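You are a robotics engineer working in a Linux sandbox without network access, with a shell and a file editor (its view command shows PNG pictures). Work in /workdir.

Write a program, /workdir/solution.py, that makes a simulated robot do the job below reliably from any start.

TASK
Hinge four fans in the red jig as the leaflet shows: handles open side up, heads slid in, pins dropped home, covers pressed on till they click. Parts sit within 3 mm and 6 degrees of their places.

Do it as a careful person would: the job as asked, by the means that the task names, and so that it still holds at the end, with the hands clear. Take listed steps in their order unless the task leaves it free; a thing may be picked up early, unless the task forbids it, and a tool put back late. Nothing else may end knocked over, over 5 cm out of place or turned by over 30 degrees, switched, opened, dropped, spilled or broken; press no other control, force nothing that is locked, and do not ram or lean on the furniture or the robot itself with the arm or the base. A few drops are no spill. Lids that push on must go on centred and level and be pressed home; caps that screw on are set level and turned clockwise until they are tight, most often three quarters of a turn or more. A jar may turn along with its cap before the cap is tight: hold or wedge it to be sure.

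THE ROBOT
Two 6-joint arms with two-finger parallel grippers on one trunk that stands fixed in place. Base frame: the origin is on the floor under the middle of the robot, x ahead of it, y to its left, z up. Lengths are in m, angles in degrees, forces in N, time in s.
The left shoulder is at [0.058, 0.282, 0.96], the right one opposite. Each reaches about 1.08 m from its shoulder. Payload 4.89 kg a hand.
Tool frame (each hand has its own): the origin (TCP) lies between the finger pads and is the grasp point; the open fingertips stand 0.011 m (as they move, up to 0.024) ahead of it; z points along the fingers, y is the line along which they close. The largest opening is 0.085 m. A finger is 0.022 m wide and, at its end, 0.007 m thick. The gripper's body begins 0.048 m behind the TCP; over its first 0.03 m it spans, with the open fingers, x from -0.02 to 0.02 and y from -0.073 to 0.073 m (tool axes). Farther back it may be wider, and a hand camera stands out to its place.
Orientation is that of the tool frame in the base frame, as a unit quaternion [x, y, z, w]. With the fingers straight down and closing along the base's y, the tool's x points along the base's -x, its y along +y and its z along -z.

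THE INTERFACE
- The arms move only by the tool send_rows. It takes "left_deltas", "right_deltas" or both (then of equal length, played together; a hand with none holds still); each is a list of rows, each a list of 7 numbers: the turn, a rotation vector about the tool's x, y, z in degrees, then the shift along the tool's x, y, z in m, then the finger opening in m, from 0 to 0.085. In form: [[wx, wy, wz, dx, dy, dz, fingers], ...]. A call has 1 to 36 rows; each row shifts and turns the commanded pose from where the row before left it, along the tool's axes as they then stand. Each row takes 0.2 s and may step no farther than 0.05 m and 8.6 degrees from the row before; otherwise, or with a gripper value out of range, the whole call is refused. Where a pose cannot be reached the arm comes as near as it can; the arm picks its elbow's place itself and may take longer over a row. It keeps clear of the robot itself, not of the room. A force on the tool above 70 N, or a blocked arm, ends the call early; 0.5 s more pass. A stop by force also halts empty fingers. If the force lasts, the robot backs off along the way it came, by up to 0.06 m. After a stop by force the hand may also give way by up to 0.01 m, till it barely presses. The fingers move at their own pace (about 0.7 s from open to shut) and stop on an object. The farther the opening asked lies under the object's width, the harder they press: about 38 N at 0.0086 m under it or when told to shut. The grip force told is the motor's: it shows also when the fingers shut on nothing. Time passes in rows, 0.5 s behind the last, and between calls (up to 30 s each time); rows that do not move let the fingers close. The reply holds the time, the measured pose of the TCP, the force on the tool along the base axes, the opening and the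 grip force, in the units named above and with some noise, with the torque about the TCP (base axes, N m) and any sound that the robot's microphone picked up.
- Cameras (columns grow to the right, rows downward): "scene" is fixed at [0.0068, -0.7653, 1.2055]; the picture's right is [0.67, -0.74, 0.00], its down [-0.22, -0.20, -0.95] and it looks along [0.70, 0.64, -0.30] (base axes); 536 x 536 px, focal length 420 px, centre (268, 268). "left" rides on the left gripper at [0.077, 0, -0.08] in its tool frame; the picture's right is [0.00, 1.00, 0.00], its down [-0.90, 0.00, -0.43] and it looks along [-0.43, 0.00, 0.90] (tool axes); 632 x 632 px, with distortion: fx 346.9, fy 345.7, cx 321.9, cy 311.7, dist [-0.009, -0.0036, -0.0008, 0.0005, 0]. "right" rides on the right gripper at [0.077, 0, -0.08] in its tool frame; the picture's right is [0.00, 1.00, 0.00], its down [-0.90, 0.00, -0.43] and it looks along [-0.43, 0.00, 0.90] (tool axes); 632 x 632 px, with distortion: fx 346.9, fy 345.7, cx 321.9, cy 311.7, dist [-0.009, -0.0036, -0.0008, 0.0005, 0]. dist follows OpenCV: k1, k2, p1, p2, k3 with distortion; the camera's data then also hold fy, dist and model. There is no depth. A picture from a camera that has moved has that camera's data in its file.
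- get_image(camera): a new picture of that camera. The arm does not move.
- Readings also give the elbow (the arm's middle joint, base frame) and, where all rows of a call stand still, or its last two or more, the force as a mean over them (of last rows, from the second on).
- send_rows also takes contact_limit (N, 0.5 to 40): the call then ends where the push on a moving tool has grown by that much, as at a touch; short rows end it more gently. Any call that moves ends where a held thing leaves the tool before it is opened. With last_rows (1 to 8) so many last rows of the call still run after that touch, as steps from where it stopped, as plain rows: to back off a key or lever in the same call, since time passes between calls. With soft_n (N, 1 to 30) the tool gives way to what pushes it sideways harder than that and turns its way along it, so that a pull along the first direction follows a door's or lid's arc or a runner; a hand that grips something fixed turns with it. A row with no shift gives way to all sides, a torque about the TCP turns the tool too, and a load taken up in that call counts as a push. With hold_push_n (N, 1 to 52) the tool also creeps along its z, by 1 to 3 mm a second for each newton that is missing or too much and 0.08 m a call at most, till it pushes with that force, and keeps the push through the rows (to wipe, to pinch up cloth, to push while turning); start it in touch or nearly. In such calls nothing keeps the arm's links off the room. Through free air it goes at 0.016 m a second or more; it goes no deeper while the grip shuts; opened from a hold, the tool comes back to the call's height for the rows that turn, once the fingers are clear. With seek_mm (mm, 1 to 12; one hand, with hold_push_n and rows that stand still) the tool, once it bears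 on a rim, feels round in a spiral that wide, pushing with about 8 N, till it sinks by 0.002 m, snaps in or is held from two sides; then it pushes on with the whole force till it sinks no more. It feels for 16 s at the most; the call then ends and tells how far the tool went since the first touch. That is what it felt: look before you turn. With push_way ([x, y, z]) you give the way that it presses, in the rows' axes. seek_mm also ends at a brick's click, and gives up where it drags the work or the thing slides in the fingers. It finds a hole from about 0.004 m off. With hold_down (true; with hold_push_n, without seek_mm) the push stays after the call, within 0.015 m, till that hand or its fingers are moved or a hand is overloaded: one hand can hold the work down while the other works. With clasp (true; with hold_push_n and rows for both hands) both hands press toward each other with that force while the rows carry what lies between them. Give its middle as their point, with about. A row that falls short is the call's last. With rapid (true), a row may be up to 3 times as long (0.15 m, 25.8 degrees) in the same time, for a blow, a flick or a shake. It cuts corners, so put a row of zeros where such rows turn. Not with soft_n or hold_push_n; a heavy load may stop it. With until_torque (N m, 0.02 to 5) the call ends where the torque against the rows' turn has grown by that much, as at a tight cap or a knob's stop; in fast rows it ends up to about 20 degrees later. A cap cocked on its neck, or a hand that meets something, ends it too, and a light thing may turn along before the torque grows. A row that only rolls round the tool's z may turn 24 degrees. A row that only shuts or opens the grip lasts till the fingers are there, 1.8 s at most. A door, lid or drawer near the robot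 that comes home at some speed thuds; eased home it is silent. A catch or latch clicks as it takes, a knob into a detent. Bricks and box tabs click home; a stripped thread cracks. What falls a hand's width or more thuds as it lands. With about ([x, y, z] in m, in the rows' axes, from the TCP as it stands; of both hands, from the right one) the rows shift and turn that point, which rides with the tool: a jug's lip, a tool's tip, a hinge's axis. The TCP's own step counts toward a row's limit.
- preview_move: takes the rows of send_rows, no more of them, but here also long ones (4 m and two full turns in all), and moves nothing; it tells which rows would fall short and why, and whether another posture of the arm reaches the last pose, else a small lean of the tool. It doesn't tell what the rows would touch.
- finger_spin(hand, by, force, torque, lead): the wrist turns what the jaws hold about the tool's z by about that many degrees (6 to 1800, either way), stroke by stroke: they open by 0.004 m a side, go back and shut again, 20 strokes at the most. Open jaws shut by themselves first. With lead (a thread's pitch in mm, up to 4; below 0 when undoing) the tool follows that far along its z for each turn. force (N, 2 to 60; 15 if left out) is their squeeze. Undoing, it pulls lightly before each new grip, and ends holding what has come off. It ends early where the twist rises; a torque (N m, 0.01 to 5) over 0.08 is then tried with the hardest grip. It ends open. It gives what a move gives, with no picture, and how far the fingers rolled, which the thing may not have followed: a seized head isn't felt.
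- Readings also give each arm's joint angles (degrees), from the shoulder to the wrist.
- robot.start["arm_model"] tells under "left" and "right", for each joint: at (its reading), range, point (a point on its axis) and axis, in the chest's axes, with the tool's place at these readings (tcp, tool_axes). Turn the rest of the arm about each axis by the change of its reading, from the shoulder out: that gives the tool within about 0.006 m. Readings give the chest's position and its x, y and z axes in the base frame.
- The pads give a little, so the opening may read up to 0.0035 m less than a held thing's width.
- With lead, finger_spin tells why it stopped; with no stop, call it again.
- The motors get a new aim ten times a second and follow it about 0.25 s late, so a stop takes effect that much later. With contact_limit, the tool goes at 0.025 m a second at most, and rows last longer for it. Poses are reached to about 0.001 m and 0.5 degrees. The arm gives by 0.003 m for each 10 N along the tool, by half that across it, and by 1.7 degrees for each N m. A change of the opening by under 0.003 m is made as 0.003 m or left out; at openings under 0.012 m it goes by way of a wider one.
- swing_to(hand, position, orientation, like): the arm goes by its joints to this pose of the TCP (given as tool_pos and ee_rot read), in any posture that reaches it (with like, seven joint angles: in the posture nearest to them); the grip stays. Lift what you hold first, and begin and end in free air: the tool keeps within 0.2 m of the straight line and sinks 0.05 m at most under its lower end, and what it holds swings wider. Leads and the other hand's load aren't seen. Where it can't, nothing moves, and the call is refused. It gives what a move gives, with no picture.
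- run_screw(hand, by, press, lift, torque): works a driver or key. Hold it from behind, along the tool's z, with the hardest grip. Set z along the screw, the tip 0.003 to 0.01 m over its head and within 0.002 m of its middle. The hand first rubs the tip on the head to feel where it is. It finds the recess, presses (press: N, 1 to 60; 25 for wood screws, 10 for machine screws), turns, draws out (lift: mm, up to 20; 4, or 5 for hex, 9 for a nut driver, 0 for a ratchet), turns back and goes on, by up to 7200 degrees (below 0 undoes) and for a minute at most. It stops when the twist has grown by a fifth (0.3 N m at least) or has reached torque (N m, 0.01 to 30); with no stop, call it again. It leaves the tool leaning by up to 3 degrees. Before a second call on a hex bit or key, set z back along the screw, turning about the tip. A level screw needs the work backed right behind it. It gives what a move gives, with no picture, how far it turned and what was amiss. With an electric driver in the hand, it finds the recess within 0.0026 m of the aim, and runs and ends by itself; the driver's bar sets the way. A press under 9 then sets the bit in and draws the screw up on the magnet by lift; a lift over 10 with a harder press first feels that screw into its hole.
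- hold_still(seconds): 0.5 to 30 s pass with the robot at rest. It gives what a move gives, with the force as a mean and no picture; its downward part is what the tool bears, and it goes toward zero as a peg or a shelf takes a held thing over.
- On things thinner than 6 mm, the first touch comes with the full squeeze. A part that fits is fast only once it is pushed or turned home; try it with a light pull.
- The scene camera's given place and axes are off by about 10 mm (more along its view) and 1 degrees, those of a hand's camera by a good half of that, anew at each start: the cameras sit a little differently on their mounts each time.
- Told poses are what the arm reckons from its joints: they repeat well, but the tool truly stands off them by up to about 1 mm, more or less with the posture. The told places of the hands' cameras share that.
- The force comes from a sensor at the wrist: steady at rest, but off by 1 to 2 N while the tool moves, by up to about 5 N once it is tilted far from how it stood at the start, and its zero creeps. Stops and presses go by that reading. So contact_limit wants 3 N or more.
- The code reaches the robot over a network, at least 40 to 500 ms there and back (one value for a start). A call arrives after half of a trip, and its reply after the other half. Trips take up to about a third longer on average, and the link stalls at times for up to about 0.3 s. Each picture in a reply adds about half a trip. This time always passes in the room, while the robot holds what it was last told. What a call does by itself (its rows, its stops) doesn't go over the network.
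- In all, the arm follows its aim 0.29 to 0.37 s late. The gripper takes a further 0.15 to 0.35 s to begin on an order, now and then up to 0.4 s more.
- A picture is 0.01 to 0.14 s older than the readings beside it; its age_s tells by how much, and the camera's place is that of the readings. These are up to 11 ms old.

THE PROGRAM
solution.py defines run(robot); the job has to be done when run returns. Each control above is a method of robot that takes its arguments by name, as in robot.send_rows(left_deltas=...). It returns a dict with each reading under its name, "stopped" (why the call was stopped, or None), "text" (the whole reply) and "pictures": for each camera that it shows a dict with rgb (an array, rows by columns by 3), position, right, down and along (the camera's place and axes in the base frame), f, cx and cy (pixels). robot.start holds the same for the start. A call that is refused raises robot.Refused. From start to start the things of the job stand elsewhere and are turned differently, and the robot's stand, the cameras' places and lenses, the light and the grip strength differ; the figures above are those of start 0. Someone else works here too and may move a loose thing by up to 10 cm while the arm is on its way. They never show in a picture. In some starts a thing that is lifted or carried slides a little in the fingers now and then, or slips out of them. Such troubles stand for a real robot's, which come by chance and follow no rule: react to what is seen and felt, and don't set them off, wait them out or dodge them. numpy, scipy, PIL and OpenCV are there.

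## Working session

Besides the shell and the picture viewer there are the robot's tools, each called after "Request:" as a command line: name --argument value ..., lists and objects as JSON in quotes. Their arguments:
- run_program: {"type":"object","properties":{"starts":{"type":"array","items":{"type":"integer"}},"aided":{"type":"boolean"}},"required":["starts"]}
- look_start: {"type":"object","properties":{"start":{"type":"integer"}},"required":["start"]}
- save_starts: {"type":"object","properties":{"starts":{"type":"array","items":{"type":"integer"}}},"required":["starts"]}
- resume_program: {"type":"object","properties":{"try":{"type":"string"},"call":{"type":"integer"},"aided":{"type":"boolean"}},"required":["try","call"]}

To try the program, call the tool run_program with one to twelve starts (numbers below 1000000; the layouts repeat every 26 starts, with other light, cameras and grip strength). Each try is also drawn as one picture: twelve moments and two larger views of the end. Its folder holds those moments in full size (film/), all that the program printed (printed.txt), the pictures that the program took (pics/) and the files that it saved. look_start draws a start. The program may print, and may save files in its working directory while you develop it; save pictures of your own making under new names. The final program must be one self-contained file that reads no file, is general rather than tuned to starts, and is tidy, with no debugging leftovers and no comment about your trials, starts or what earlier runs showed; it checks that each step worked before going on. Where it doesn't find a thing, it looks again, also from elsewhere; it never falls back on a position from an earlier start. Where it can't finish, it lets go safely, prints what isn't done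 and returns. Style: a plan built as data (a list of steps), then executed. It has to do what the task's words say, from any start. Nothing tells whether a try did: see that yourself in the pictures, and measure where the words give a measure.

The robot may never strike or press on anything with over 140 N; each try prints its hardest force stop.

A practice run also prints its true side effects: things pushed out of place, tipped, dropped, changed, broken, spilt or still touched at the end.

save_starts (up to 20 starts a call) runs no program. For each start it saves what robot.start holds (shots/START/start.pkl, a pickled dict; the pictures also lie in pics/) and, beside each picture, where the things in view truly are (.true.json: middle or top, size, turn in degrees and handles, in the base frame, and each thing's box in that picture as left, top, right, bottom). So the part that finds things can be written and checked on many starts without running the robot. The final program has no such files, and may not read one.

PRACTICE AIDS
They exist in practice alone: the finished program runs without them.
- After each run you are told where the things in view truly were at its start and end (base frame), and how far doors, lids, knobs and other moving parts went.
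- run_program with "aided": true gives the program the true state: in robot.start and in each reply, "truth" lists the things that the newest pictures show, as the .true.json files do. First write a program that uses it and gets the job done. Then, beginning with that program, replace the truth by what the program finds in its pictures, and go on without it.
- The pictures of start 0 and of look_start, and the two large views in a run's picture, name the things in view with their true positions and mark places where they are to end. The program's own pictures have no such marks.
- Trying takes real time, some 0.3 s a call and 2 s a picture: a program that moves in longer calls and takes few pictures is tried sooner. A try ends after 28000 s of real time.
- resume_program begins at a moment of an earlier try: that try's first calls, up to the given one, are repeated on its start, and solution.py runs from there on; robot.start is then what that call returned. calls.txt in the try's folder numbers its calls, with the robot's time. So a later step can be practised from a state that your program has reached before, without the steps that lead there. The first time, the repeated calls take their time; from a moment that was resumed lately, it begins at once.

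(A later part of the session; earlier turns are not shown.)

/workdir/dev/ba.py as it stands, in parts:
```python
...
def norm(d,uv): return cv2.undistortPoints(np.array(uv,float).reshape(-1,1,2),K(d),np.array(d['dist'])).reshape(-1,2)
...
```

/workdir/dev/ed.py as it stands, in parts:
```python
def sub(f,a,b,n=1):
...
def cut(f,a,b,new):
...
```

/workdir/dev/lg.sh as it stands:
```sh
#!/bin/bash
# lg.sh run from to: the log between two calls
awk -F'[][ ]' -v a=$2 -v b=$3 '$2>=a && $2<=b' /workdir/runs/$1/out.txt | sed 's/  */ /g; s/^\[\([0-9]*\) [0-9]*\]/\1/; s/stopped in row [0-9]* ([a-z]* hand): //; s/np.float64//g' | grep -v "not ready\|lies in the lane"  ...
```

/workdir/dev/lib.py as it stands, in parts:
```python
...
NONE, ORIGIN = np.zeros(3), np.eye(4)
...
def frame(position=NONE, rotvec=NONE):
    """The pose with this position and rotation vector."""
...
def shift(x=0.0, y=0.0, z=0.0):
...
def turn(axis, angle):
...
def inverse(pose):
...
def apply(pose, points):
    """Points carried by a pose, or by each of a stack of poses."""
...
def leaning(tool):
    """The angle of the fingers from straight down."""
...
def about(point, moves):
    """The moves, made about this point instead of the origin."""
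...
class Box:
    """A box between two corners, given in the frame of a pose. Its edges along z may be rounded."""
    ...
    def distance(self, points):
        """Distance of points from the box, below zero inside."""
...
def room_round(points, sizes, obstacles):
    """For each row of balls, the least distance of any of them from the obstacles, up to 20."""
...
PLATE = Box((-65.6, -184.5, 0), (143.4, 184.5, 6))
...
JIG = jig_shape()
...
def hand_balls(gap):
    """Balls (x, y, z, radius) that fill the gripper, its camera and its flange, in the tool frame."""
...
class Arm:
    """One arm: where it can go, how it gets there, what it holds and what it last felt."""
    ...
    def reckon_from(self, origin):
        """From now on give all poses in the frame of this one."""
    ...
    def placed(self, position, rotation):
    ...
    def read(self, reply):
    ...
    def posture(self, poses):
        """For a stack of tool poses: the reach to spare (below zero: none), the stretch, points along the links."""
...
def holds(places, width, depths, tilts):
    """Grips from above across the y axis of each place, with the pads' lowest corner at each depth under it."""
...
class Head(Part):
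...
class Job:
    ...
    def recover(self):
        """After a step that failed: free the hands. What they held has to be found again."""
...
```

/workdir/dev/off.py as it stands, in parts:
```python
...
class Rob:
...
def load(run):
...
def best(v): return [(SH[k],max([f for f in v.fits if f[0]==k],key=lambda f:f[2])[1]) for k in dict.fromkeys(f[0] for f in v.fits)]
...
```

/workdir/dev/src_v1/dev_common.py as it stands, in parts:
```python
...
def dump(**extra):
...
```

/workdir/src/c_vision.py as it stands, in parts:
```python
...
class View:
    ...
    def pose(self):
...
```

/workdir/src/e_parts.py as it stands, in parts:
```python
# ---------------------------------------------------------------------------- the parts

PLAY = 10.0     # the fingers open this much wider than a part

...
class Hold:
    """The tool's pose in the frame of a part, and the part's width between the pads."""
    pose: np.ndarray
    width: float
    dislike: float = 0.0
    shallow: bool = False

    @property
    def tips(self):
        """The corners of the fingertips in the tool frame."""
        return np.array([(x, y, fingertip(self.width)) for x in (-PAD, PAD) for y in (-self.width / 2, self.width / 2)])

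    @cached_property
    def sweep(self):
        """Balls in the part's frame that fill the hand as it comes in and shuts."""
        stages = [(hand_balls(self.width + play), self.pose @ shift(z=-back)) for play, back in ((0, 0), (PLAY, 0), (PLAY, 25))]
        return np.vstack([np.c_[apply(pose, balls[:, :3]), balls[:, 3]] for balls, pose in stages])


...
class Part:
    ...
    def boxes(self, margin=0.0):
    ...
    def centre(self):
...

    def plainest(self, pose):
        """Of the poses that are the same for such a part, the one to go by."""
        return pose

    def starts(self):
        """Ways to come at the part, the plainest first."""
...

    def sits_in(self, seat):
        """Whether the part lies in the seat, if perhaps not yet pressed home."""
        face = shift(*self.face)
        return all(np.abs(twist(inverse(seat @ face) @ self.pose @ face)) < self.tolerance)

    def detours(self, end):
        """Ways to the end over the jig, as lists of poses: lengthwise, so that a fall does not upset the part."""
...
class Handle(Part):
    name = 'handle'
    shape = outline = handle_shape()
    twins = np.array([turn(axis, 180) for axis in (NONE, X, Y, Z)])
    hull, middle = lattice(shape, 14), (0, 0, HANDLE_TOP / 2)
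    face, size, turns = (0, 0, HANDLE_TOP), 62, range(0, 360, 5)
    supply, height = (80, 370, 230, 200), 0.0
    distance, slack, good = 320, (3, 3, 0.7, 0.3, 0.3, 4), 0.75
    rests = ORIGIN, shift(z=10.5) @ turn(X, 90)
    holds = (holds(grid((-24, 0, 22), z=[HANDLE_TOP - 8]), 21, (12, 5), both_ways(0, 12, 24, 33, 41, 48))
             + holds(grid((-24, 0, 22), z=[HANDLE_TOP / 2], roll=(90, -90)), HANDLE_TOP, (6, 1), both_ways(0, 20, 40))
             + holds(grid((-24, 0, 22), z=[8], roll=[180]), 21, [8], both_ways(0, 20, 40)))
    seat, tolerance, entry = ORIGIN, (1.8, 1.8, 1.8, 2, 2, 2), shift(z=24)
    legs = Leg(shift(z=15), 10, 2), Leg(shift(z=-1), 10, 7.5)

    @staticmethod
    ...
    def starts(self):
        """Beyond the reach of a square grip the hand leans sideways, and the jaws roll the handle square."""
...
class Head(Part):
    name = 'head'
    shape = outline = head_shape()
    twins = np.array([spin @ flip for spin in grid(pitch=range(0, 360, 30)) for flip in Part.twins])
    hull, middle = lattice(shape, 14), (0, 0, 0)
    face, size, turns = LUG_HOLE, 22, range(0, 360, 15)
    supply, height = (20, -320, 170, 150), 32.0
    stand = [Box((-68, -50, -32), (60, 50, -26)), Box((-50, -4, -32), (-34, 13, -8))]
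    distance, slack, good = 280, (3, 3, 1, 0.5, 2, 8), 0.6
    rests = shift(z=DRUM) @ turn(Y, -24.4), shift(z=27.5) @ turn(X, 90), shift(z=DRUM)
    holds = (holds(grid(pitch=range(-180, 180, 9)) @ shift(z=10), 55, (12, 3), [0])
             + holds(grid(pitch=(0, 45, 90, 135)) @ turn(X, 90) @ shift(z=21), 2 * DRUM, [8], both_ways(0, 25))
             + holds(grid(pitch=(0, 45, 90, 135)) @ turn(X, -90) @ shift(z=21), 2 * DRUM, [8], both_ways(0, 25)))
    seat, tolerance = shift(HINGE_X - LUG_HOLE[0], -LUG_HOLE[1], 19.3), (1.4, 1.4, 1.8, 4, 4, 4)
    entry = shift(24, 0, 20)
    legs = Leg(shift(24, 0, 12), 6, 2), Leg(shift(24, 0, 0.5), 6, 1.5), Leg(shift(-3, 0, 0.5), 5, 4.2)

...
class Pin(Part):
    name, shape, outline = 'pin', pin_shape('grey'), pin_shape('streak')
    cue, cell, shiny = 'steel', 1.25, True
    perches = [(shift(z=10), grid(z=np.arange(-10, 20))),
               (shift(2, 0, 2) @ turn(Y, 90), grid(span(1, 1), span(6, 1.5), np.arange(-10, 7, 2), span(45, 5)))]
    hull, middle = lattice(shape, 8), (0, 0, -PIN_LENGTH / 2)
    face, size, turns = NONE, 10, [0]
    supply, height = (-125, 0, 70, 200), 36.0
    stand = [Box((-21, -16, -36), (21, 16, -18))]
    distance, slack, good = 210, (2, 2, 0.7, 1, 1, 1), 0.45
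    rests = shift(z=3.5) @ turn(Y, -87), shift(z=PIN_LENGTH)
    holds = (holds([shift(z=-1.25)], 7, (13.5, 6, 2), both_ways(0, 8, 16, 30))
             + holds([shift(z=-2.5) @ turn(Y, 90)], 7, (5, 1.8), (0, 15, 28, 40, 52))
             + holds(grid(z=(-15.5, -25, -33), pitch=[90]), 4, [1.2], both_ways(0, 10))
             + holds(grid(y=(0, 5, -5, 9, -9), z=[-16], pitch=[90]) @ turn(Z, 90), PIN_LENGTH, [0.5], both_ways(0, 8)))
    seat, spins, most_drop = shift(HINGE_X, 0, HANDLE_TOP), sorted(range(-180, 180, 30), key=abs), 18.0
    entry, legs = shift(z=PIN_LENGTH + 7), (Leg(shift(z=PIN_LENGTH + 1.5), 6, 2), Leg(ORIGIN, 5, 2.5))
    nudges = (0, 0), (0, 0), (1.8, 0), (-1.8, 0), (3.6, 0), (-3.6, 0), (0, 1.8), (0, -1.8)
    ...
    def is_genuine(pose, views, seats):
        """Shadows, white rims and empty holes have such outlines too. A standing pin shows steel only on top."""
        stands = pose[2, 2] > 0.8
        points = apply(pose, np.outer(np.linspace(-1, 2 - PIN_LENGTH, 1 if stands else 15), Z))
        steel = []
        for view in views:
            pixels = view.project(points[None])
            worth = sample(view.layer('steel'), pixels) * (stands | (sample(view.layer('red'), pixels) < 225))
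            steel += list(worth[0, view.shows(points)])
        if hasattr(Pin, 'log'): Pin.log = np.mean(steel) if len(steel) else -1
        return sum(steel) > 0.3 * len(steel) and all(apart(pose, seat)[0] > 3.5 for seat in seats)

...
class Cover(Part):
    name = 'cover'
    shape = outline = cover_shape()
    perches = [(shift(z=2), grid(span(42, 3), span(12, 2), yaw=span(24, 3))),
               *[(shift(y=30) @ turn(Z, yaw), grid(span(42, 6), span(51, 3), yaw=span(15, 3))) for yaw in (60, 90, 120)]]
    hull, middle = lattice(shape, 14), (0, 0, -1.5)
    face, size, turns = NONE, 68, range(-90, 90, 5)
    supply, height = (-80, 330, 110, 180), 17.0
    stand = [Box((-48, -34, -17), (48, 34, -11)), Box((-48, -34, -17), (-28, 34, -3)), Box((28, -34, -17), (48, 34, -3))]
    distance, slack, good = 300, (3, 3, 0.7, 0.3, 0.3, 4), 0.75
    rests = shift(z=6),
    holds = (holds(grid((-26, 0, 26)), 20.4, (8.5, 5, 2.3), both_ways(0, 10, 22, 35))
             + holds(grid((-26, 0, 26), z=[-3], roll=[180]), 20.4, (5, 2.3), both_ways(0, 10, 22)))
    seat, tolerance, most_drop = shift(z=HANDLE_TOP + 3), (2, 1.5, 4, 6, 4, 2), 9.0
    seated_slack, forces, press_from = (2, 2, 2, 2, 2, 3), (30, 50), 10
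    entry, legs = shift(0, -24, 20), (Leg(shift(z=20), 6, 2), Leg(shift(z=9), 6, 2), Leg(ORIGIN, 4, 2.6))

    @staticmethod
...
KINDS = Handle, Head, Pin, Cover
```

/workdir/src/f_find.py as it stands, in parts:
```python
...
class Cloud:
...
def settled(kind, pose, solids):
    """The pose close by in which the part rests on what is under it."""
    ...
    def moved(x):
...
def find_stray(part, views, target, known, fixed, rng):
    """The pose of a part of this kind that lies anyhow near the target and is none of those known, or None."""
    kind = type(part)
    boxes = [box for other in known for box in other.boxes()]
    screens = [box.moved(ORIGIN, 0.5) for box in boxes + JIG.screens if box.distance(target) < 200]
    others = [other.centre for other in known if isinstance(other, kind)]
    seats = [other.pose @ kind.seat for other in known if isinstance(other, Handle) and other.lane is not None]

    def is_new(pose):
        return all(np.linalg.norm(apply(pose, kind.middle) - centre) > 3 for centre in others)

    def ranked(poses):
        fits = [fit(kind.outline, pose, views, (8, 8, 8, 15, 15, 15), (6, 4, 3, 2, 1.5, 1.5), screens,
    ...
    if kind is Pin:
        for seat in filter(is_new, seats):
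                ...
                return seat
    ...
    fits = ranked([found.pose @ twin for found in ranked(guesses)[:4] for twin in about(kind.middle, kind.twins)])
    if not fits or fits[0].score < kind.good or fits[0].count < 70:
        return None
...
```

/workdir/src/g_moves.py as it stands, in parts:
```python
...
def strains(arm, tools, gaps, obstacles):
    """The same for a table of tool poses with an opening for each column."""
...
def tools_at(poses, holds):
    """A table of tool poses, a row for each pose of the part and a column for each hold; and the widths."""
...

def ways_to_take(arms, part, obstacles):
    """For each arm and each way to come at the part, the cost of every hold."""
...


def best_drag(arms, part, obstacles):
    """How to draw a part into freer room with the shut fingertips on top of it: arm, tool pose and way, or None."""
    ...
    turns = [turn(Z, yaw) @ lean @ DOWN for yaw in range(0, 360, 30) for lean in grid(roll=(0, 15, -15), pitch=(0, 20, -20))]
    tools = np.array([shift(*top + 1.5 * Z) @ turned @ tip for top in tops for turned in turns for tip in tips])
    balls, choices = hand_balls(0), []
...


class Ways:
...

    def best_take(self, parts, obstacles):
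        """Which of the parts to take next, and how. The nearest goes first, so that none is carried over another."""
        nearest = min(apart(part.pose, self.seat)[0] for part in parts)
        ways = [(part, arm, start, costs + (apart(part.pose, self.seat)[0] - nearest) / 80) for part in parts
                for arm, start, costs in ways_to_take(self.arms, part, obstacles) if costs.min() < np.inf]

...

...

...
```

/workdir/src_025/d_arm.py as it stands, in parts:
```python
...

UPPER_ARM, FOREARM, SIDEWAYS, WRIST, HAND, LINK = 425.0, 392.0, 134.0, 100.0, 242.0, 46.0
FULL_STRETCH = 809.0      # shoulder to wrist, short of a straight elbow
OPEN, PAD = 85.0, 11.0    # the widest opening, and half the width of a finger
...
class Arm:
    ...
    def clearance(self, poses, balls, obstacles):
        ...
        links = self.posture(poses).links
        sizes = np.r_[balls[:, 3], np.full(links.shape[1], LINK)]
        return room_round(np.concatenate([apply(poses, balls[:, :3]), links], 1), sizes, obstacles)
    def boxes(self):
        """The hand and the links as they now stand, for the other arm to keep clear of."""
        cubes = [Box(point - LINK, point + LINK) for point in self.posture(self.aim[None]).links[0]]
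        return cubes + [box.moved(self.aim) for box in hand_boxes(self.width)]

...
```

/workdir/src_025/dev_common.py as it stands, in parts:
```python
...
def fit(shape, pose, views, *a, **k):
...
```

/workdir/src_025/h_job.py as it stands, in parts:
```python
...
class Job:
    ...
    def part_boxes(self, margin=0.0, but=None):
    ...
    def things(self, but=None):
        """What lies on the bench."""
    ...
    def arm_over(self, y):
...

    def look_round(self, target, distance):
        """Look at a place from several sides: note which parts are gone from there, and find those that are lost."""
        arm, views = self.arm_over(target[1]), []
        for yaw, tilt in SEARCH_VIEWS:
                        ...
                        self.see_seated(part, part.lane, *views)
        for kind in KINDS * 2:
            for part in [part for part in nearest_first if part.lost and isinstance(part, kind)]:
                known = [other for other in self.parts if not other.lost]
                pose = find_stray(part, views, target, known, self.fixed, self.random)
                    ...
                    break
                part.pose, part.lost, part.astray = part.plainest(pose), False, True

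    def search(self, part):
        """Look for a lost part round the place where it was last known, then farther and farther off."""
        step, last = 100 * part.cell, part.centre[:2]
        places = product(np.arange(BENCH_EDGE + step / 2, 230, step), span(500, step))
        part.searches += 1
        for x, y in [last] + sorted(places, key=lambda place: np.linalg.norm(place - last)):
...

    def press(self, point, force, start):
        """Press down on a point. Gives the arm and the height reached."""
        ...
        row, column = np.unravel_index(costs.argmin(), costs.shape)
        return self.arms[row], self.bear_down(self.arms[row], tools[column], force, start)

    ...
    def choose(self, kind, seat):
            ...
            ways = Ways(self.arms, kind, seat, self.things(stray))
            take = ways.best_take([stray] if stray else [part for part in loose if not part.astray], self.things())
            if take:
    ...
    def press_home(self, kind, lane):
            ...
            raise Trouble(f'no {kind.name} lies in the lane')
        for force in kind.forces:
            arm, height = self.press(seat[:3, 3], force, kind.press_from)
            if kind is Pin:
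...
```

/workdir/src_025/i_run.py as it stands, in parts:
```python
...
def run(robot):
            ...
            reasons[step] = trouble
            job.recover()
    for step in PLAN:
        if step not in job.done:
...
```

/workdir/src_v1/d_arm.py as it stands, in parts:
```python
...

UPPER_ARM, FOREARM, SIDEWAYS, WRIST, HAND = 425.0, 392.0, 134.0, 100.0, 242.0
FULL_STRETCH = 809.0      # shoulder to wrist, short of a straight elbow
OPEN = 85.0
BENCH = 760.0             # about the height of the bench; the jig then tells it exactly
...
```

View /workdir/dev/o.png

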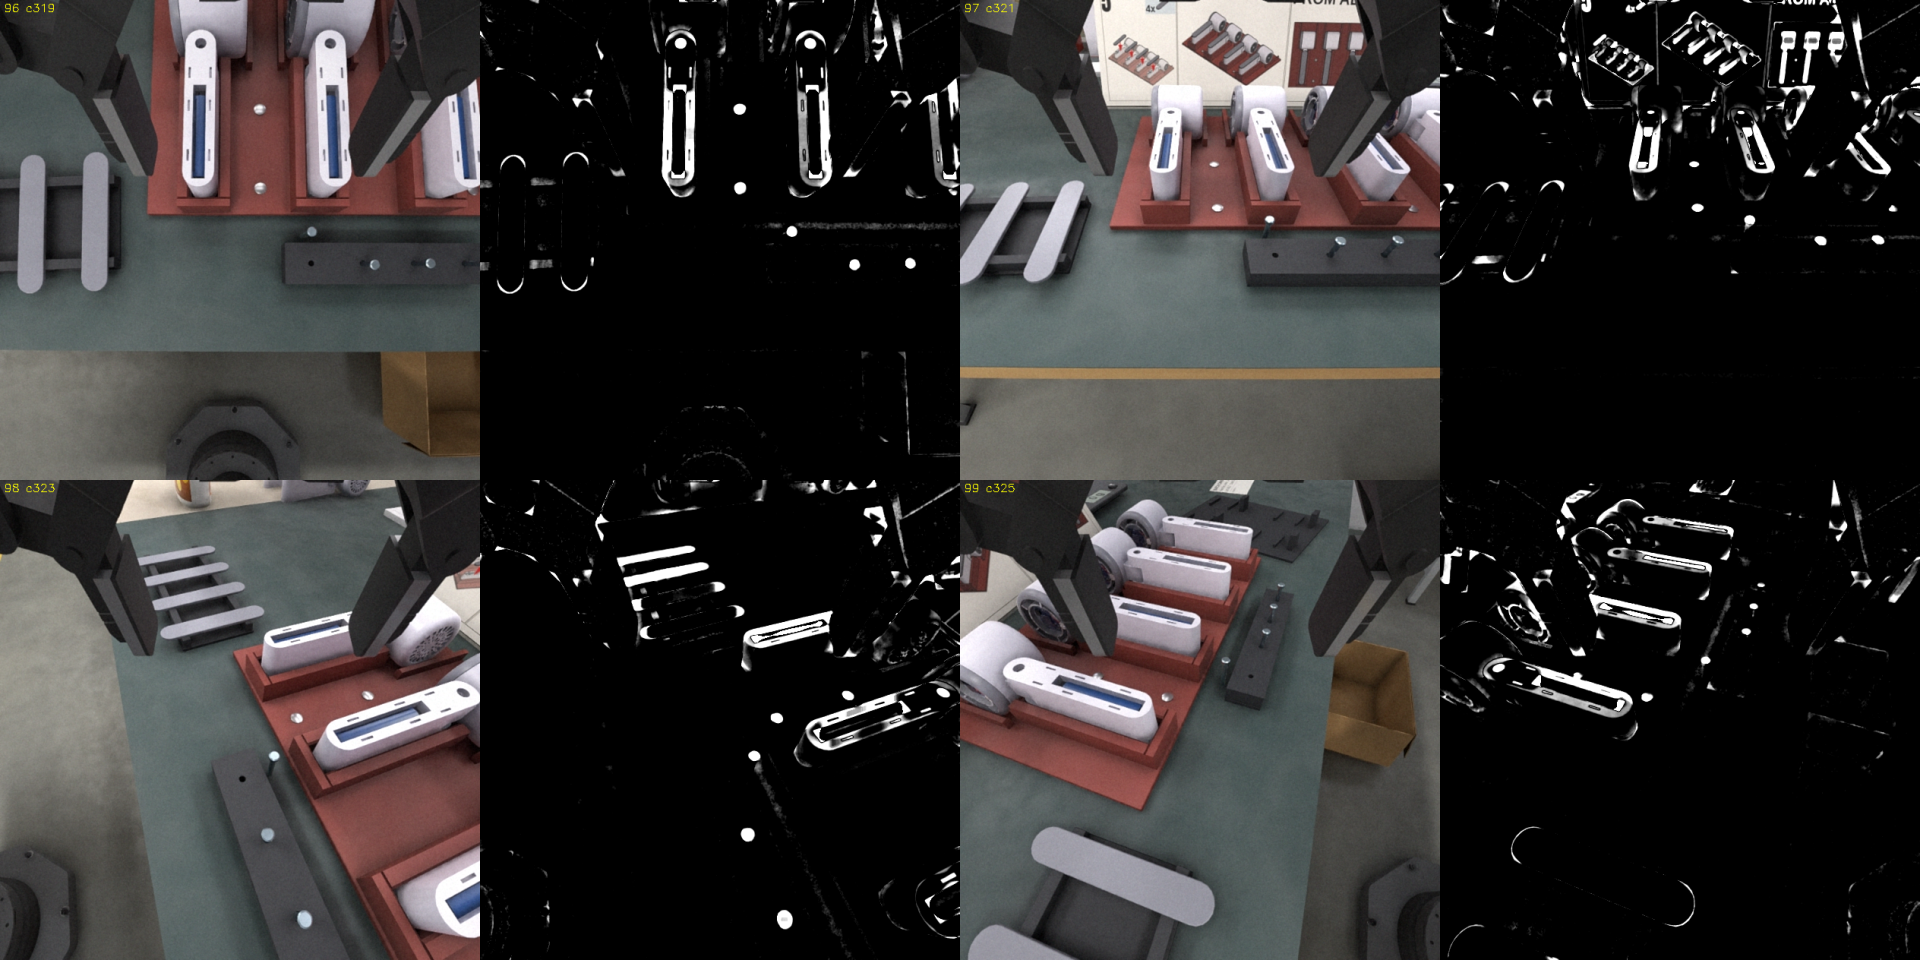

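```bash
cd /workdir/dev; python3 - <<'E'
from ed import *
sub('e_parts.py',"""        if hasattr(Pin, 'log'): Pin.log = np.mean(steel) if len(steel) else -1
""","")
sub('f_find.py',"screens = [box.moved(ORIGIN, 0.5) for box in boxes + JIG.screens if box.distance(target) < 200]",
"""screens = [box.moved(ORIGIN, out) for some, out in ((boxes, 0.5), (fixed, -0.6))
               for box in some if box.distance(target) < 200]""")
cut('f_find.py','    if not fits or fits[0].score','\n\n# ------','''    best = next((found for found in fits if found.score > kind.fair and found.count > 70), None)
    if best is None or kind is not Pin:
        return best and best.pose
    # The glint makes a lying pin seem higher than it is, and the dull shank tells little of a standing one's lean.
    if best.pose[2, 2] < 0.9:
        return settled(kind, best.pose, boxes + fixed)
    upright = fit(kind.outline, shift(*best.pose[:3, 3]), views, (3, 3, 3, 0.1, 0.1, 0.1), (2, 1.5), screens)
    return upright.pose if upright.merit > best.merit - 25 else best.pose
''')
sub('e_parts.py',"distance, slack, good = 320, (3, 3, 0.7, 0.3, 0.3, 4), 0.75","distance, slack, good, fair = 320, (3, 3, 0.7, 0.3, 0.3, 4), 0.75, 0.75")
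sub('e_parts.py',"distance, slack, good = 280, (3, 3, 1, 0.5, 2, 8), 0.6","distance, slack, good, fair = 280, (3, 3, 1, 0.5, 2, 8), 0.6, 0.6")
sub('e_parts.py',"distance, slack, good = 210, (2, 2, 0.7, 1, 1, 1), 0.45","distance, slack, good, fair = 210, (2, 2, 0.7, 1, 1, 1), 0.45, 0.35")
sub('e_parts.py',"distance, slack, good = 300, (3, 3, 0.7, 0.3, 0.3, 4), 0.75","distance, slack, good, fair = 300, (3, 3, 0.7, 0.3, 0.3, 4), 0.75, 0.75")
sub('dev_common.py',"'pin'","'pin'") if False else None
E
cd ..; ./build.sh common; cd dev; sed -i 's/<2.5)/<1.5)/' refind.py; python3 refind.py '02[1-5]*' pin | grep -v "old \[ *-6[89] \|old \[ *4[5-8] "; timeout 400 python3 refind.py '02[3-5]*' pin none
```

```text
2072 solution.py
21_start0 83 old [-78 -81   6] new [-77 -80   3 -63 -85 -32]
21_start4 79 old [-93 135   7] new [-86 105   4  85 -52  15]
21_start5 86 old [68 35 11] new [45 45 54  0  0  0]
21_start5 101 old [-58  -1  11] new [-58  -1   9 -76   7 -87]
25_start11 96 old [-84  55  33] new None
63
23_start6 110 old None new [-116  -43   37   -2    3   30]
7Traceback (most recent call last):
  File "<stdin>", line 7, in <module>
  File "/workdir/dev/ed.py", line 4, in cut
    s=open(f'/workdir/src/{f}').read(); i=s.index(a); j=s.index(b,i) if b else len(s); open(f'/workdir/src/{f}','w').write(s[:i]+new+s[j:])
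                                                        ~~~~~~~^^^^^
ValueError: substring not found
```

```bash
cd /workdir/dev; python3 - <<'E'
from ed import *
cut('f_find.py','    if not fits or fits[0].score',None,'''    best = next((found for found in fits if found.score > kind.fair and found.count > 70), None)
    if best is None or kind is not Pin:
        return best and best.pose
    # The glint makes a lying pin seem higher than it is, and the dull shank tells little of a standing one's lean.
    if best.pose[2, 2] < 0.9:
        return settled(kind, best.pose, boxes + fixed)
    upright = fit(kind.outline, shift(*best.pose[:3, 3]), views, (3, 3, 3, 0.1, 0.1, 0.1), (2, 1.5), screens)
    return upright.pose if upright.merit > best.merit - 25 else best.pose


''')
sub('e_parts.py',"distance, slack, good = 320, (3, 3, 0.7, 0.3, 0.3, 4), 0.75","distance, slack, good, fair = 320, (3, 3, 0.7, 0.3, 0.3, 4), 0.75, 0.75")
sub('e_parts.py',"distance, slack, good = 280, (3, 3, 1, 0.5, 2, 8), 0.6","distance, slack, good, fair = 280, (3, 3, 1, 0.5, 2, 8), 0.6, 0.6")
sub('e_parts.py',"distance, slack, good = 210, (2, 2, 0.7, 1, 1, 1), 0.45","distance, slack, good, fair = 210, (2, 2, 0.7, 1, 1, 1), 0.45, 0.35")
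sub('e_parts.py',"distance, slack, good = 300, (3, 3, 0.7, 0.3, 0.3, 4), 0.75","distance, slack, good, fair = 300, (3, 3, 0.7, 0.3, 0.3, 4), 0.75, 0.75")
E
cd ..; ./build.sh common; cd dev; python3 refind.py '02[1-5]*' pin | grep -v "old \[ *-6[89] .*None\|old \[ *4[5-8] .*None"; timeout 400 python3 refind.py '02[3-5]*' pin none
```

```text
2075 solution.py
21_start0 83 old [-78 -81   6] new [-77 -80   3 -63 -85 -32]
21_start4 79 old [-93 135   7] new [-86 105   4  85 -52  15]
21_start5 86 old [68 35 11] new [45 45 54  0  0  0]
21_start5 101 old [-58  -1  11] new [-58  -1   9 -76   7 -87]
25_start1 140 old [-69  57   3] new [-114  -87    3  -82  -70  165]
25_start1 151 old [-69  57   4] new [-114  -87    4   86  -46   -5]
25_start1 189 old [ 45 -45  56] new [ 49  45  57  -1  88 -19]
25_start11 96 old [-84  55  33] new [-85  55  33   0   0   0]
25_start9 152 old [ -69 -142    3] new [-76 -35   3 122 -10  89]
25_start9 157 old [ -68 -153    3] new [-42 -91   9   0   0   0]
25_start9 168 old [ -69 -123    3] new [-42 -89   8   0   0   0]
25_start9 174 old [ -68 -110    3] new [-37 -94  15   0 -62 132]
25_start9 179 old [ -68 -120    3] new [ -36  -95   15  -62    0 -144]
25_start9 185 old [ -69 -139    3] new [ -45  -96   15  -62    0 -178]
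25_start9 190 old [ -69 -153    3] new [-47 -97  15   0 -62  82]
63
23_start6 110 old None new [-116  -44   38    0    0    0]
7
```

```bash
cd /workdir; sed -n '/^def find_stray/,$p' src/f_find.py; cd dev; python3 refind.py '021_start4' pin;  python3 dbg.py 021_start4 pin 79 | head -9; python3 dbg.py 025_start1 pin 189 | tail -9
```

```text
def find_stray(part, views, target, known, fixed, rng):
    """The pose of a part of this kind that lies anyhow near the target and is none of those known, or None."""
    kind = type(part)
    boxes = [box for other in known for box in other.boxes()]
    screens = [box.moved(ORIGIN, out) for some, out in ((boxes, 0.5), (fixed, -0.6))
               for box in some if box.distance(target) < 200]
    others = [other.centre for other in known if isinstance(other, kind)]
    seats = [other.pose @ kind.seat for other in known if isinstance(other, Handle) and other.lane is not None]

    def is_new(pose):
        return all(np.linalg.norm(apply(pose, kind.middle) - centre) > 3 for centre in others)

    def ranked(poses):
        fits = [fit(kind.outline, pose, views, (8, 8, 8, 15, 15, 15), (6, 4, 3, 2, 1.5, 1.5), screens,
                    levelled(pose, kind.middle)) for pose in poses]
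        fits = [found for found in fits if is_new(found.pose) and kind.is_genuine(found.pose, views, seats)]
        return sorted(fits, key=lambda found: -found.merit)

    if kind is Pin:
        for seat in filter(is_new, seats):
            if sum(Pin.shows_flush(view, seat) for view in views) > 0.7 * len(views):
                return seat
    masks = [box.moved(ORIGIN, 1.5) for box in boxes + BOLTS + SURROUNDINGS[1:]]
    guesses = Cloud(kind, views, target, masks, boxes + fixed).likely_poses(rng) + [part.pose]
    guesses += [hunt(kind.outline, seat @ perch, views, moves, 1.0) for seat in seats for perch, moves in kind.perches]
    fits = ranked([found.pose @ twin for found in ranked(guesses)[:4] for twin in about(kind.middle, kind.twins)])
    best = next((found for found in fits if found.score > kind.fair and found.count > 70), None)
    if best is None or kind is not Pin:
        return best and best.pose
    # The glint makes a lying pin seem higher than it is, and the dull shank tells little of a standing one's lean.
    if best.pose[2, 2] < 0.9:
        return settled(kind, best.pose, boxes + fixed)
    upright = fit(kind.outline, shift(*best.pose[:3, 3]), views, (3, 3, 3, 0.1, 0.1, 0.1), (2, 1.5), screens)
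    return upright.pose if upright.merit > best.merit - 25 else best.pose


21_start4 79 old [-93 135   7] new [-86 105   4  85 -52  15]
2
[-93 136   5 -56 -76 -21] -> [-93 135   7 -43 -74 -35] 0.47 322 22 True
[-93 137   7 -81 -23   9] -> [-93 135   7 -78 -23   6] 0.47 301 20 True
[ -94  137    5   86  -61 -164] -> [ -93  135    7   68  -59 -150] 0.43 307 10 True
[-94 136   6 -79 -49   5] -> [-93 135   7 -73 -48  -2] 0.47 301 20 True
[ -93  136    6   82  -16 -167] -> [ -93  135    7   78  -16 -166] 0.47 302 20 True
[-90 115   5  94 -64   2] -> [-89 117   8  68 -62  28] 0.24 279 -46 True
[ -88  114    4  -89  -72 -169] -> [ -88  115   -1 -136  -65 -124] 0.33 289 -20 True
[-87 115   3 162 -80 -52] -> [-88 115  -1 167 -71 -62] 0.36 288 -10 True
[-85 172  53   0   0   0] -> [-78 164  37  12  -6  -1] 0.05 331 -117 False
[  46 -135   55    0    0    0] -> [  45 -135   57   20    7    1] 0.52 154 18 False
[  48 -134   55  -63   90  -43] -> [  49 -134   51 -177   85 -160] 0.34 117 -7 False
[46 45 55  0  0  0] -> [45 45 55  0 -4 -1] 0.47 118 9 False
[ 48  44  55 -28  90 -48] -> [ 49  45  52 179  85 161] 0.39 117 -1 True
[ 45 -45  55   0   0   0] -> [ 45 -44  56   4   1   0] 0.42 90 2 False
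[ 45 -45  55 -45  90 -64] -> [  48  -45   53 -180   88  160] 0.43 51 2 False
[ 46 135  55   0   0   0] -> [ 46 136  55  -6   0   0] 0.66 58 15 False
[ 48 139  56  95  90  90] -> [  51  140   54 -101   89 -108] 0.37 129 -4 False
[ 45 -45  56   9   0   0] -> [ 45 -45  56  15   0   0] 0.61 102 21 False
```

```bash
cd /workdir/dev; python3 - <<'E'
from ed import *
import re
s=open('/workdir/src/e_parts.py').read()
s=re.sub(r'distance, slack, good, fair = (.*), [0-9.]+\n',r'distance, slack, good = \1\n',s); open('/workdir/src/e_parts.py','w').write(s)
sub('f_find.py','''    def ranked(poses):''','''    def is_above_ground(pose):
        points = apply(pose, kind.hull)
        return (points[:, 2] - PLATE.high[2] * (PLATE.distance(points * (1, 1, 0) + Z) < -0.5)).min() > -4

    def is_good(found):
        is_dull = kind is Pin and found.pose[2, 2] > 0.9
        return found.count > 70 and found.score > kind.good - 0.1 * is_dull and is_above_ground(found.pose)

    def ranked(poses):''')
sub('f_find.py','next((found for found in fits if found.score > kind.fair and found.count > 70), None)','next(filter(is_good, fits), None)')
cut('h_job.py','    def look_round(','        arm, views = self.arm_over(target[1]), []','''    def look_round(self, target, distance, follow_up=True):
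        """Look at a place from several sides: note which parts are gone from there, and find those that are lost.

        One that is found off to the side counts only once it has been found again from close by.
        """
''')
sub('h_job.py','''        for kind in KINDS * 2:
            for part in [part for part in nearest_first if part.lost and isinstance(part, kind)]:
''','''        lost = [part for part in nearest_first if part.lost]
        for kind in KINDS * 2:
            for part in [part for part in lost if part.lost and isinstance(part, kind)]:
''')
sub('h_job.py','''False, True

    def search''','''False, True
        for part in lost * follow_up:
            if not part.lost and np.linalg.norm((part.centre - target)[:2]) > 0.2 * part.distance:
                part.lost = True
                self.look_round(np.r_[part.centre[:2], target[2]], part.distance, False)

    def search''')
# no pinching of a neighbour
sub('e_parts.py','''    @cached_property
    def sweep(self):
        """Balls in the part's frame that fill the hand as it comes in and shuts."""
        stages = [(hand_balls(self.width + play), self.pose @ shift(z=-back)) for play, back in ((0, 0), (PLAY, 0), (PLAY, 25))]
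        return np.vstack([np.c_[apply(pose, balls[:, :3]), balls[:, 3]] for balls, pose in stages])
''','''    def balls(self, play=0.0, back=0.0):
        """Balls in the part's frame that fill the hand, opened by the play and drawn back."""
        balls = hand_balls(self.width + play)
        return np.c_[apply(self.pose @ shift(z=-back), balls[:, :3]), balls[:, 3]]

    @cached_property
    def sweep(self):
        """The same as the hand comes in and shuts."""
        return np.vstack([self.balls(), self.balls(PLAY), self.balls(PLAY, 25)])
''')
cut('g_moves.py','def ways_to_take(','def best_drag','''def ways_to_take(arms, part, fixed, neighbours):
    """For each arm and each way to come at the part, the cost of every hold. None may pinch a neighbour too."""
    ways, obstacles = [], fixed + neighbours + part.boxes()
    shut = np.array([hold.balls() for hold in part.holds])
    for start in part.starts():
        tools, widths = tools_at(start.pose, part.holds)
        points = apply(start.pose, shut[..., :3].reshape(-1, 3)).reshape(len(shut), -1, 3)
        extra = np.where(room_round(points, shut[..., 3], neighbours) > 0.3, start.dislike, np.inf)
        ways += [(arm, start, strains(arm, tools, widths + start.play, obstacles)[0] + extra) for arm in arms]
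        if len(ways) == len(arms) and min(costs.min() for _, _, costs in ways) < 1.5:
            break
    return ways


''')
sub('g_moves.py','''    def best_take(self, parts, obstacles):
        """Which of the parts to take next, and how. The nearest goes first, so that none is carried over another."""
''','''    def best_take(self, parts, fixed, neighbours):
        """Which of the parts to take next, and how. The nearest goes first, so that none is carried over another."""
''')
sub('g_moves.py','ways_to_take(self.arms, part, obstacles) if','ways_to_take(self.arms, part, fixed, neighbours(part)) if')
sub('h_job.py','''[part for part in loose if not part.astray], self.things())''','''[part for part in loose if not part.astray], self.fixed,
                                  lambda part: self.part_boxes(but=part))''')
# a cover that lies short of its place
sub('e_parts.py','''    def plainest(self, pose):
        return pose @ turn(Z, 180''','''    def sits_in(self, seat):
        """With its rib in the handle's slot it may lie well short of its place, and can be slid there."""
        return super().sits_in(seat @ shift(np.clip((inverse(seat) @ self.pose)[0, 3], -30, 0)))

    def plainest(self, pose):
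        return pose @ turn(Z, 180''')
cut('h_job.py','    def press(self','        tools = np.array','''    def press(self, point, force, start, way=NONE):
        """Press down on a point and move along the way. Gives the arm and the height reached."""
''')
sub('h_job.py','tools[column], force, start)','tools[column], force, start, way)')
sub('h_job.py','''        for force in kind.forces:
            arm, height''','''        short = (inverse(part.pose) @ seat)[0, 3]
        for force in kind.forces:
            if kind is Cover and short > 1.6:
                self.press(part.pose[:3, 3], 5, kind.press_from, (short + 3) * X)
            short = 2.0
            arm, height''')
E
grep -n "def sits_in" -A4 ../src/e_parts.py | head -8; cd ..; ./build.sh common; cd dev; python3 refind.py '02[1-5]*' pin | grep -v "old \[ *-6[89] .*None\|old \[ *4[5-8] .*None"; python3 refind.py '02[1-5]*' cover;  python3 refind.py '02[4-5]*' h*
```

```text
123:    def sits_in(self, seat):
124-        """Whether the part lies in the seat, if perhaps not yet pressed home."""
125-        face = shift(*self.face)
126-        return all(np.abs(twist(inverse(seat @ face) @ self.pose @ face)) < self.tolerance)
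127-
--
307:    def sits_in(self, seat):
308-        """With its rib in the handle's slot it may lie well short of its place, and can be slid there."""
2107 solution.py
21_start0 83 old [-78 -81   6] new [-77 -80   3 -63 -85 -32]
21_start4 79 old [-93 135   7] new [ -86  105    3  -88   -6 -169]
21_start5 86 old [68 35 11] new [45 45 54  0  0  0]
21_start5 101 old [-58  -1  11] new [-58  -1   9 -76   7 -87]
25_start1 140 old [-69  57   3] new [-114  -87    3  -82  -70  165]
25_start1 151 old [-69  57   4] new [-114  -87    4   86  -46   -5]
25_start11 96 old [-84  55  33] new [-85  55  33   0   0   0]
25_start9 152 old [ -69 -142    3] new [-76 -35   3 122 -10  89]
63
21_start0 102 old [ -1 135  55] new [  1 206  17  -1 -15 -81]
21_start4 111 old [-1 45 55] new [  3 175  36  -1 -36 -87]
21_start4 123 old [  0 -49  57] new None
21_start4 130 old [   0 -134   55] new None
21_start4 135 old [   0 -134   54] new None
21_start4 140 old [   1 -134   55] new None
21_start4 146 old [   1 -135   55] new None
21_start4 152 old [   0 -135   55] new None
21_start4 163 old [   1 -135   55] new None
21_start4 169 old [   0 -135   54] new None
21_start4 175 old [   1 -136   54] new None
21_start4 181 old [   0 -136   54] new None
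21_start4 187 old [   0 -135   55] new None
21_start4 193 old [   0 -134   54] new None
21_start4 199 old [   0 -135   54] new None
21_start4 205 old [   0 -135   55] new None
21_start4 211 old [   0 -135   55] new None
21_start4 222 old [   1 -135   55] new None
21_start4 228 old [   1 -136   55] new None
21_start4 234 old [   0 -136   55] new None
21_start4 240 old [   1 -135   54] new None
21_start4 246 old [   1 -135   54] new None
21_start4 252 old [   0 -135   54] new None
21_start4 258 old [   0 -135   54] new None
23_start5 331 old [  89 -506    1] new None
25_start10 194 old [ -3 156  53] new None
25_start10 246 old [  1 145  54] new None
25_start10 289 old [  5 178  37] new None
25_start10 339 old [  30 -508    8] new None
Still running in the background as job /tmp/bash_jobs.1000/5dba799c315b (pid 8472).
```

```bash
sleep 45; cat /tmp/bash_jobs.1000/5dba799c315b/stdout | tail -n +45; cat /tmp/bash_jobs.1000/5dba799c315b/stderr; cat /tmp/bash_jobs.1000/5dba799c315b/rc; cd /workdir;  W=200 dev/lg.sh 025_start1 283 305
```

```text
25_start10 246 old [  1 145  54] new None
25_start10 289 old [  5 178  37] new None
25_start10 339 old [  30 -508    8] new None
288 FOUND head v92-96 [ 200. -250. 15.] [ 94.8 -119. 42.6 -77.1 -18.5 54.5]
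288 grip head right cost 21.6 at [ 94.8 -119. 42.6 -77.1 -18.5 54.5] start 0.0 10.0 hold 182 0.0 lean 5
290 see head v97 [ 94.7 -118.8 43. -77.2 -18.7 54.1] d [ 0.26 -0.36 0.29 -0.26 0.3 -0.3 ] sc 0.77 111
295 load head v98 d [-0.48 -0.28 -0.01 0.06 0.11 1.18] sc [0.71, 0.71] w 56.8
295 END ('spot', (16.4)) [ 47. 368. 28. 0. -24.4 0. ]
297 TROUBLE the right arm was held up: None
298 PUT_DOWN
300 right STOP the arm was blocked (forearm on something outside) at [ 42.3 341.5 53.71] F [1.5 0.3 1.5] w 56.8
300 LOSE head None [ 40.8 376.7 49.3 0.2 -25.9 -0.3] was let go (0.77, 111)
302 STEP mount head 135.0
302 SEARCH head [ 40.8 376.7 49.3 0.2 -25.9 -0.3] from v 99cat: /tmp/bash_jobs.1000/5dba799c315b/rc: No such file or directory
```

```bash
cd /workdir/dev; cat > t.py <<'E'
from off import *
V=load('025_start1'); v=V[98]
arm=Arm(Rob(1),'right'); arm.reckon_from(inverse(v.origin @ inverse(arm.origin)) )
h=Head.holds[182]; pose=shift(47,368,28+14)@turn(Y,-24.4); tool=pose@h.pose
print(tool.round(2), leaning(tool), arm.base)
p=arm.posture(tool[None]); print(p.spare,p.stretch); print(p.links[0].round())
E
python3 t.py; ls ../runs/025_start1/film; cat /tmp/bash_jobs.1000/5dba799c315b/stdout | tail -n +48
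```

```text
[[  0.32   0.94  -0.15  48.82]
 [  0.42   0.     0.91 332.3 ]
 [  0.85  -0.35  -0.4   46.83]
 [  0.     0.     0.     1.  ]] 66.69685887813834 [-749.62 -249.02  200.1 ]
[2.87] [806.13]
[[-340. -139.  225.]
 [-294. -127.  212.]
 [-248. -115.  198.]
 [-203. -103.  185.]
 [-157.  -91.  172.]
 [-112.  -78.  159.]
 [ -66.  -66.  146.]
 [ -20.  -54.  133.]
 [  25.  -42.  120.]
 [  29.  -56.  120.]
 [  20.  -20.  120.]
 [  10.   16.  120.]
 [   0.   52.  120.]
 [  -9.   88.  120.]
 [  -9.   88.  120.]
 [  22.   96.  128.]
 [  53.  105.  135.]
 [  85.  113.  143.]]
00_0s.png
01_62s.png
02_111s.png
03_198s.png
04_340s.png
05_532s.png
06_756s.png
07_1048s.png
08_1307s.png
09_1630s.png
10_1924s.png
11_2252s.png
```

```bash
cd /workdir; cat > solution.py <<'E'
import numpy as np
def run(robot):
    s=robot.start
    for k in ('right_tool_pos','right_ee_rot','right_joint angles','right_elbow','right_ft_force'): print(k,s[k])
    import pickle; pickle.dump({k:v for k,v in s.items() if k!='pictures'},open('s.pkl','wb'))
    robot.get_image(camera='scene')
E
sed -n '295,300p' runs/025_start1/calls.txt; cat /tmp/bash_jobs.1000/5dba799c315b/stdout | tail -n +48
```

```text
295 851.0 s get_image
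296 858.6 s send_rows
297 860.2 s send_rows
298 861.8 s send_rows
299 864.3 s send_rows
300 866.0 s send_rows
65
0
```

Request:
resume_program --try "025_start1" --call 297

```text
start 1: the program ran to its end; ended at 861 s after 1 calls; force stops 0; side effects: hinge handle1 is still touched; hinge head2 is still touched; picture: runs/026_start1/film.png
truly, at the start (base frame, m): open fan handle middle [0.911, 0.05, 0.779], turned 0.0 degrees; loose fan head middle [0.819, -0.448, 0.792], turned 12.0 degrees; hinge pin middle [0.689, -0.178, 0.78], turned -100.0 degrees; open fan handle middle [0.877, 0.112, 0.779], turned 29.0 degrees; loose fan head middle [0.941, -0.422, 0.792], turned 12.0 degrees; hinge pin middle [0.682, -0.217, 0.78], turned -100.0 degrees; open fan handle middle [1.063, 0.175, 0.779], turned -111.0 degrees; loose fan head middle [0.838, -0.536, 0.792], turned 12.0 degrees; hinge pin middle [0.675, -0.257, 0.78], turned -100.0 degrees; open fan handle middle [0.926, 0.266, 0.779], turned -121.0 degrees; loose fan head middle [0.96, -0.51, 0.792], turned 12.0 degrees; hinge pin middle [0.668, -0.296, 0.78], turned -100.0 degrees; grey handle cover middle [0.733, 0.069, 0.774], turned 1.0 degrees; grey handle cover middle [0.732, 0.12, 0.774], turned 1.0 degrees; grey handle cover middle [0.731, 0.171, 0.774], turned 1.0 degrees; grey handle cover middle [0.731, 0.222, 0.774], turned 0.0 degrees
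truly, at the end (base frame, m): open fan handle middle [0.808, -0.215, 0.794], turned 0.0 degrees; loose fan head middle [0.819, -0.448, 0.792], turned 12.0 degrees; open fan handle middle [0.809, -0.305, 0.794], turned 0.0 degrees; loose fan head middle [0.848, 0.199, 0.802], turned -1.0 degrees; open fan handle middle [0.809, -0.035, 0.794], turned 0.0 degrees; loose fan head middle [0.838, -0.536, 0.792], turned 12.0 degrees; open fan handle middle [0.809, -0.125, 0.794], turned 0.0 degrees; loose fan head middle [0.96, -0.51, 0.792], turned 12.0 degrees; grey handle cover middle [0.733, 0.069, 0.774], turned 1.0 degrees; grey handle cover middle [0.732, 0.12, 0.774], turned 1.0 degrees; grey handle cover middle [0.731, 0.171, 0.774], turned 1.0 degrees; grey handle cover middle [0.731, 0.222, 0.774], turned 0.0 degrees; cover rest middle [0.732, 0.15, 0.767], turned -89.0 degrees; side cover middle [1.03, 0.384, 0.804], turned 0.0 degrees; finished hand fan middle [1.032, 0.384, 0.783], turned 0.0 degrees; spray bottle middle [0.82, 0.45, 0.895], turned -90.0 degrees
right_tool_pos [0.8593, 0.1628, 0.8116]
right_ee_rot [0.656, 0.513, 0.279, -0.478]
right_joint angles [15.0, 86.0, 0.0, 20.9, 123.9, 23.9, 130.1]
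right_elbow [0.468, -0.3029, 0.9901]
right_ft_force [2.1, 0.3, 1.1]
```

```bash
cd /workdir/dev; cat > t.py <<'E'
from off import *
s=pickle.load(open('../runs/026_start1/s.pkl','rb')); r=Rob(1); m=r.start['arm_model']['right']
q=np.array(s['right_joint angles']); T=np.eye(4); ch=np.array(r.start['chest position'])*1000
J=np.array([808,-170,760])
for i in range(7):
    p=np.array(m['point'][i])*1000; a=np.array(m['axis'][i],float)
    print(i,(apply(T,p)+ch-J).round(),(T[:3,:3]@a).round(2),m['range'][i])
    T=T@about(p,frame(NONE,a*(q[i]-m['at'][i])))
print((apply(T,np.array(m['tcp'])*1000)+ch-J).round())
arm=Arm(r,'right'); arm.reckon_from(shift(808,-170,0)); tool=arm.placed(s['right_tool_pos'],Rotation.from_quat(s['right_ee_rot']))
p=arm.posture(tool[None]); print(p.spare,p.stretch); print(p.links[0][[0,8,9,13,17]].round())
E
python3 t.py; ls ../runs/026_start1/pics
```

```text
0 [-748. -250.  200.] [0. 0. 1.] [-170.0, 170.0]
1 [-784. -117.  200.] [-0.26  0.97  0.  ] [-95.0, 112.0]
2 [-784. -117.  200.] [0. 0. 0.] [0.0, 0.0]
3 [-340. -133.  230.] [-0.26  0.97 -0.  ] [2.0, 164.0]
4 [ 22. -36. 116.] [ 0.26 -0.97 -0.  ] [-66.0, 273.0]
5 [-11.  86. 116.] [-0.92 -0.25 -0.29] [-170.0, 170.0]
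6 [ 69. 202. 106.] [-0.12  0.91 -0.39] [-175.0, 175.0]
[ 52. 332.  51.]
[5.32] [803.68]
[[-339. -140.  229.]
 [  24.  -43.  116.]
 [  28.  -57.  116.]
 [ -11.   87.  116.]
 [  81.  112.  145.]]
345_scene.json
345_scene.png
```

```bash
cd /workdir/dev; python3 - <<'E'
from ed import *
sub('d_arm.py','''UPPER_ARM, FOREARM, SIDEWAYS, WRIST, HAND, LINK = 425.0, 392.0, 134.0, 100.0, 242.0, 46.0
''','''UPPER_ARM, FOREARM, SIDEWAYS, WRIST, HAND = 425.0, 392.0, 134.0, 100.0, 242.0
LINK_RADII = np.repeat([68.0, 52.0, 46.0], [10, 4, 4])      # at the points from the elbow to the wrist
''')
sub('d_arm.py','np.r_[balls[:, 3], np.full(links.shape[1], LINK)]','np.r_[balls[:, 3], LINK_RADII]')
sub('d_arm.py','''        cubes = [Box(point - LINK, point + LINK) for point in self.posture(self.aim[None]).links[0]]
''','''        points = self.posture(self.aim[None]).links[0]
        cubes = [Box(point - 0.85 * radius, point + 0.85 * radius) for point, radius in zip(points, LINK_RADII)]
''')
sub('i_run.py','''            job.recover()
''','''            with suppress(Trouble, robot.Refused):
                job.recover()
''')
E
grep -n "LINK\b" ../src/*.py; cd ..; ./build.sh common
```

```text
2110 solution.py
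```

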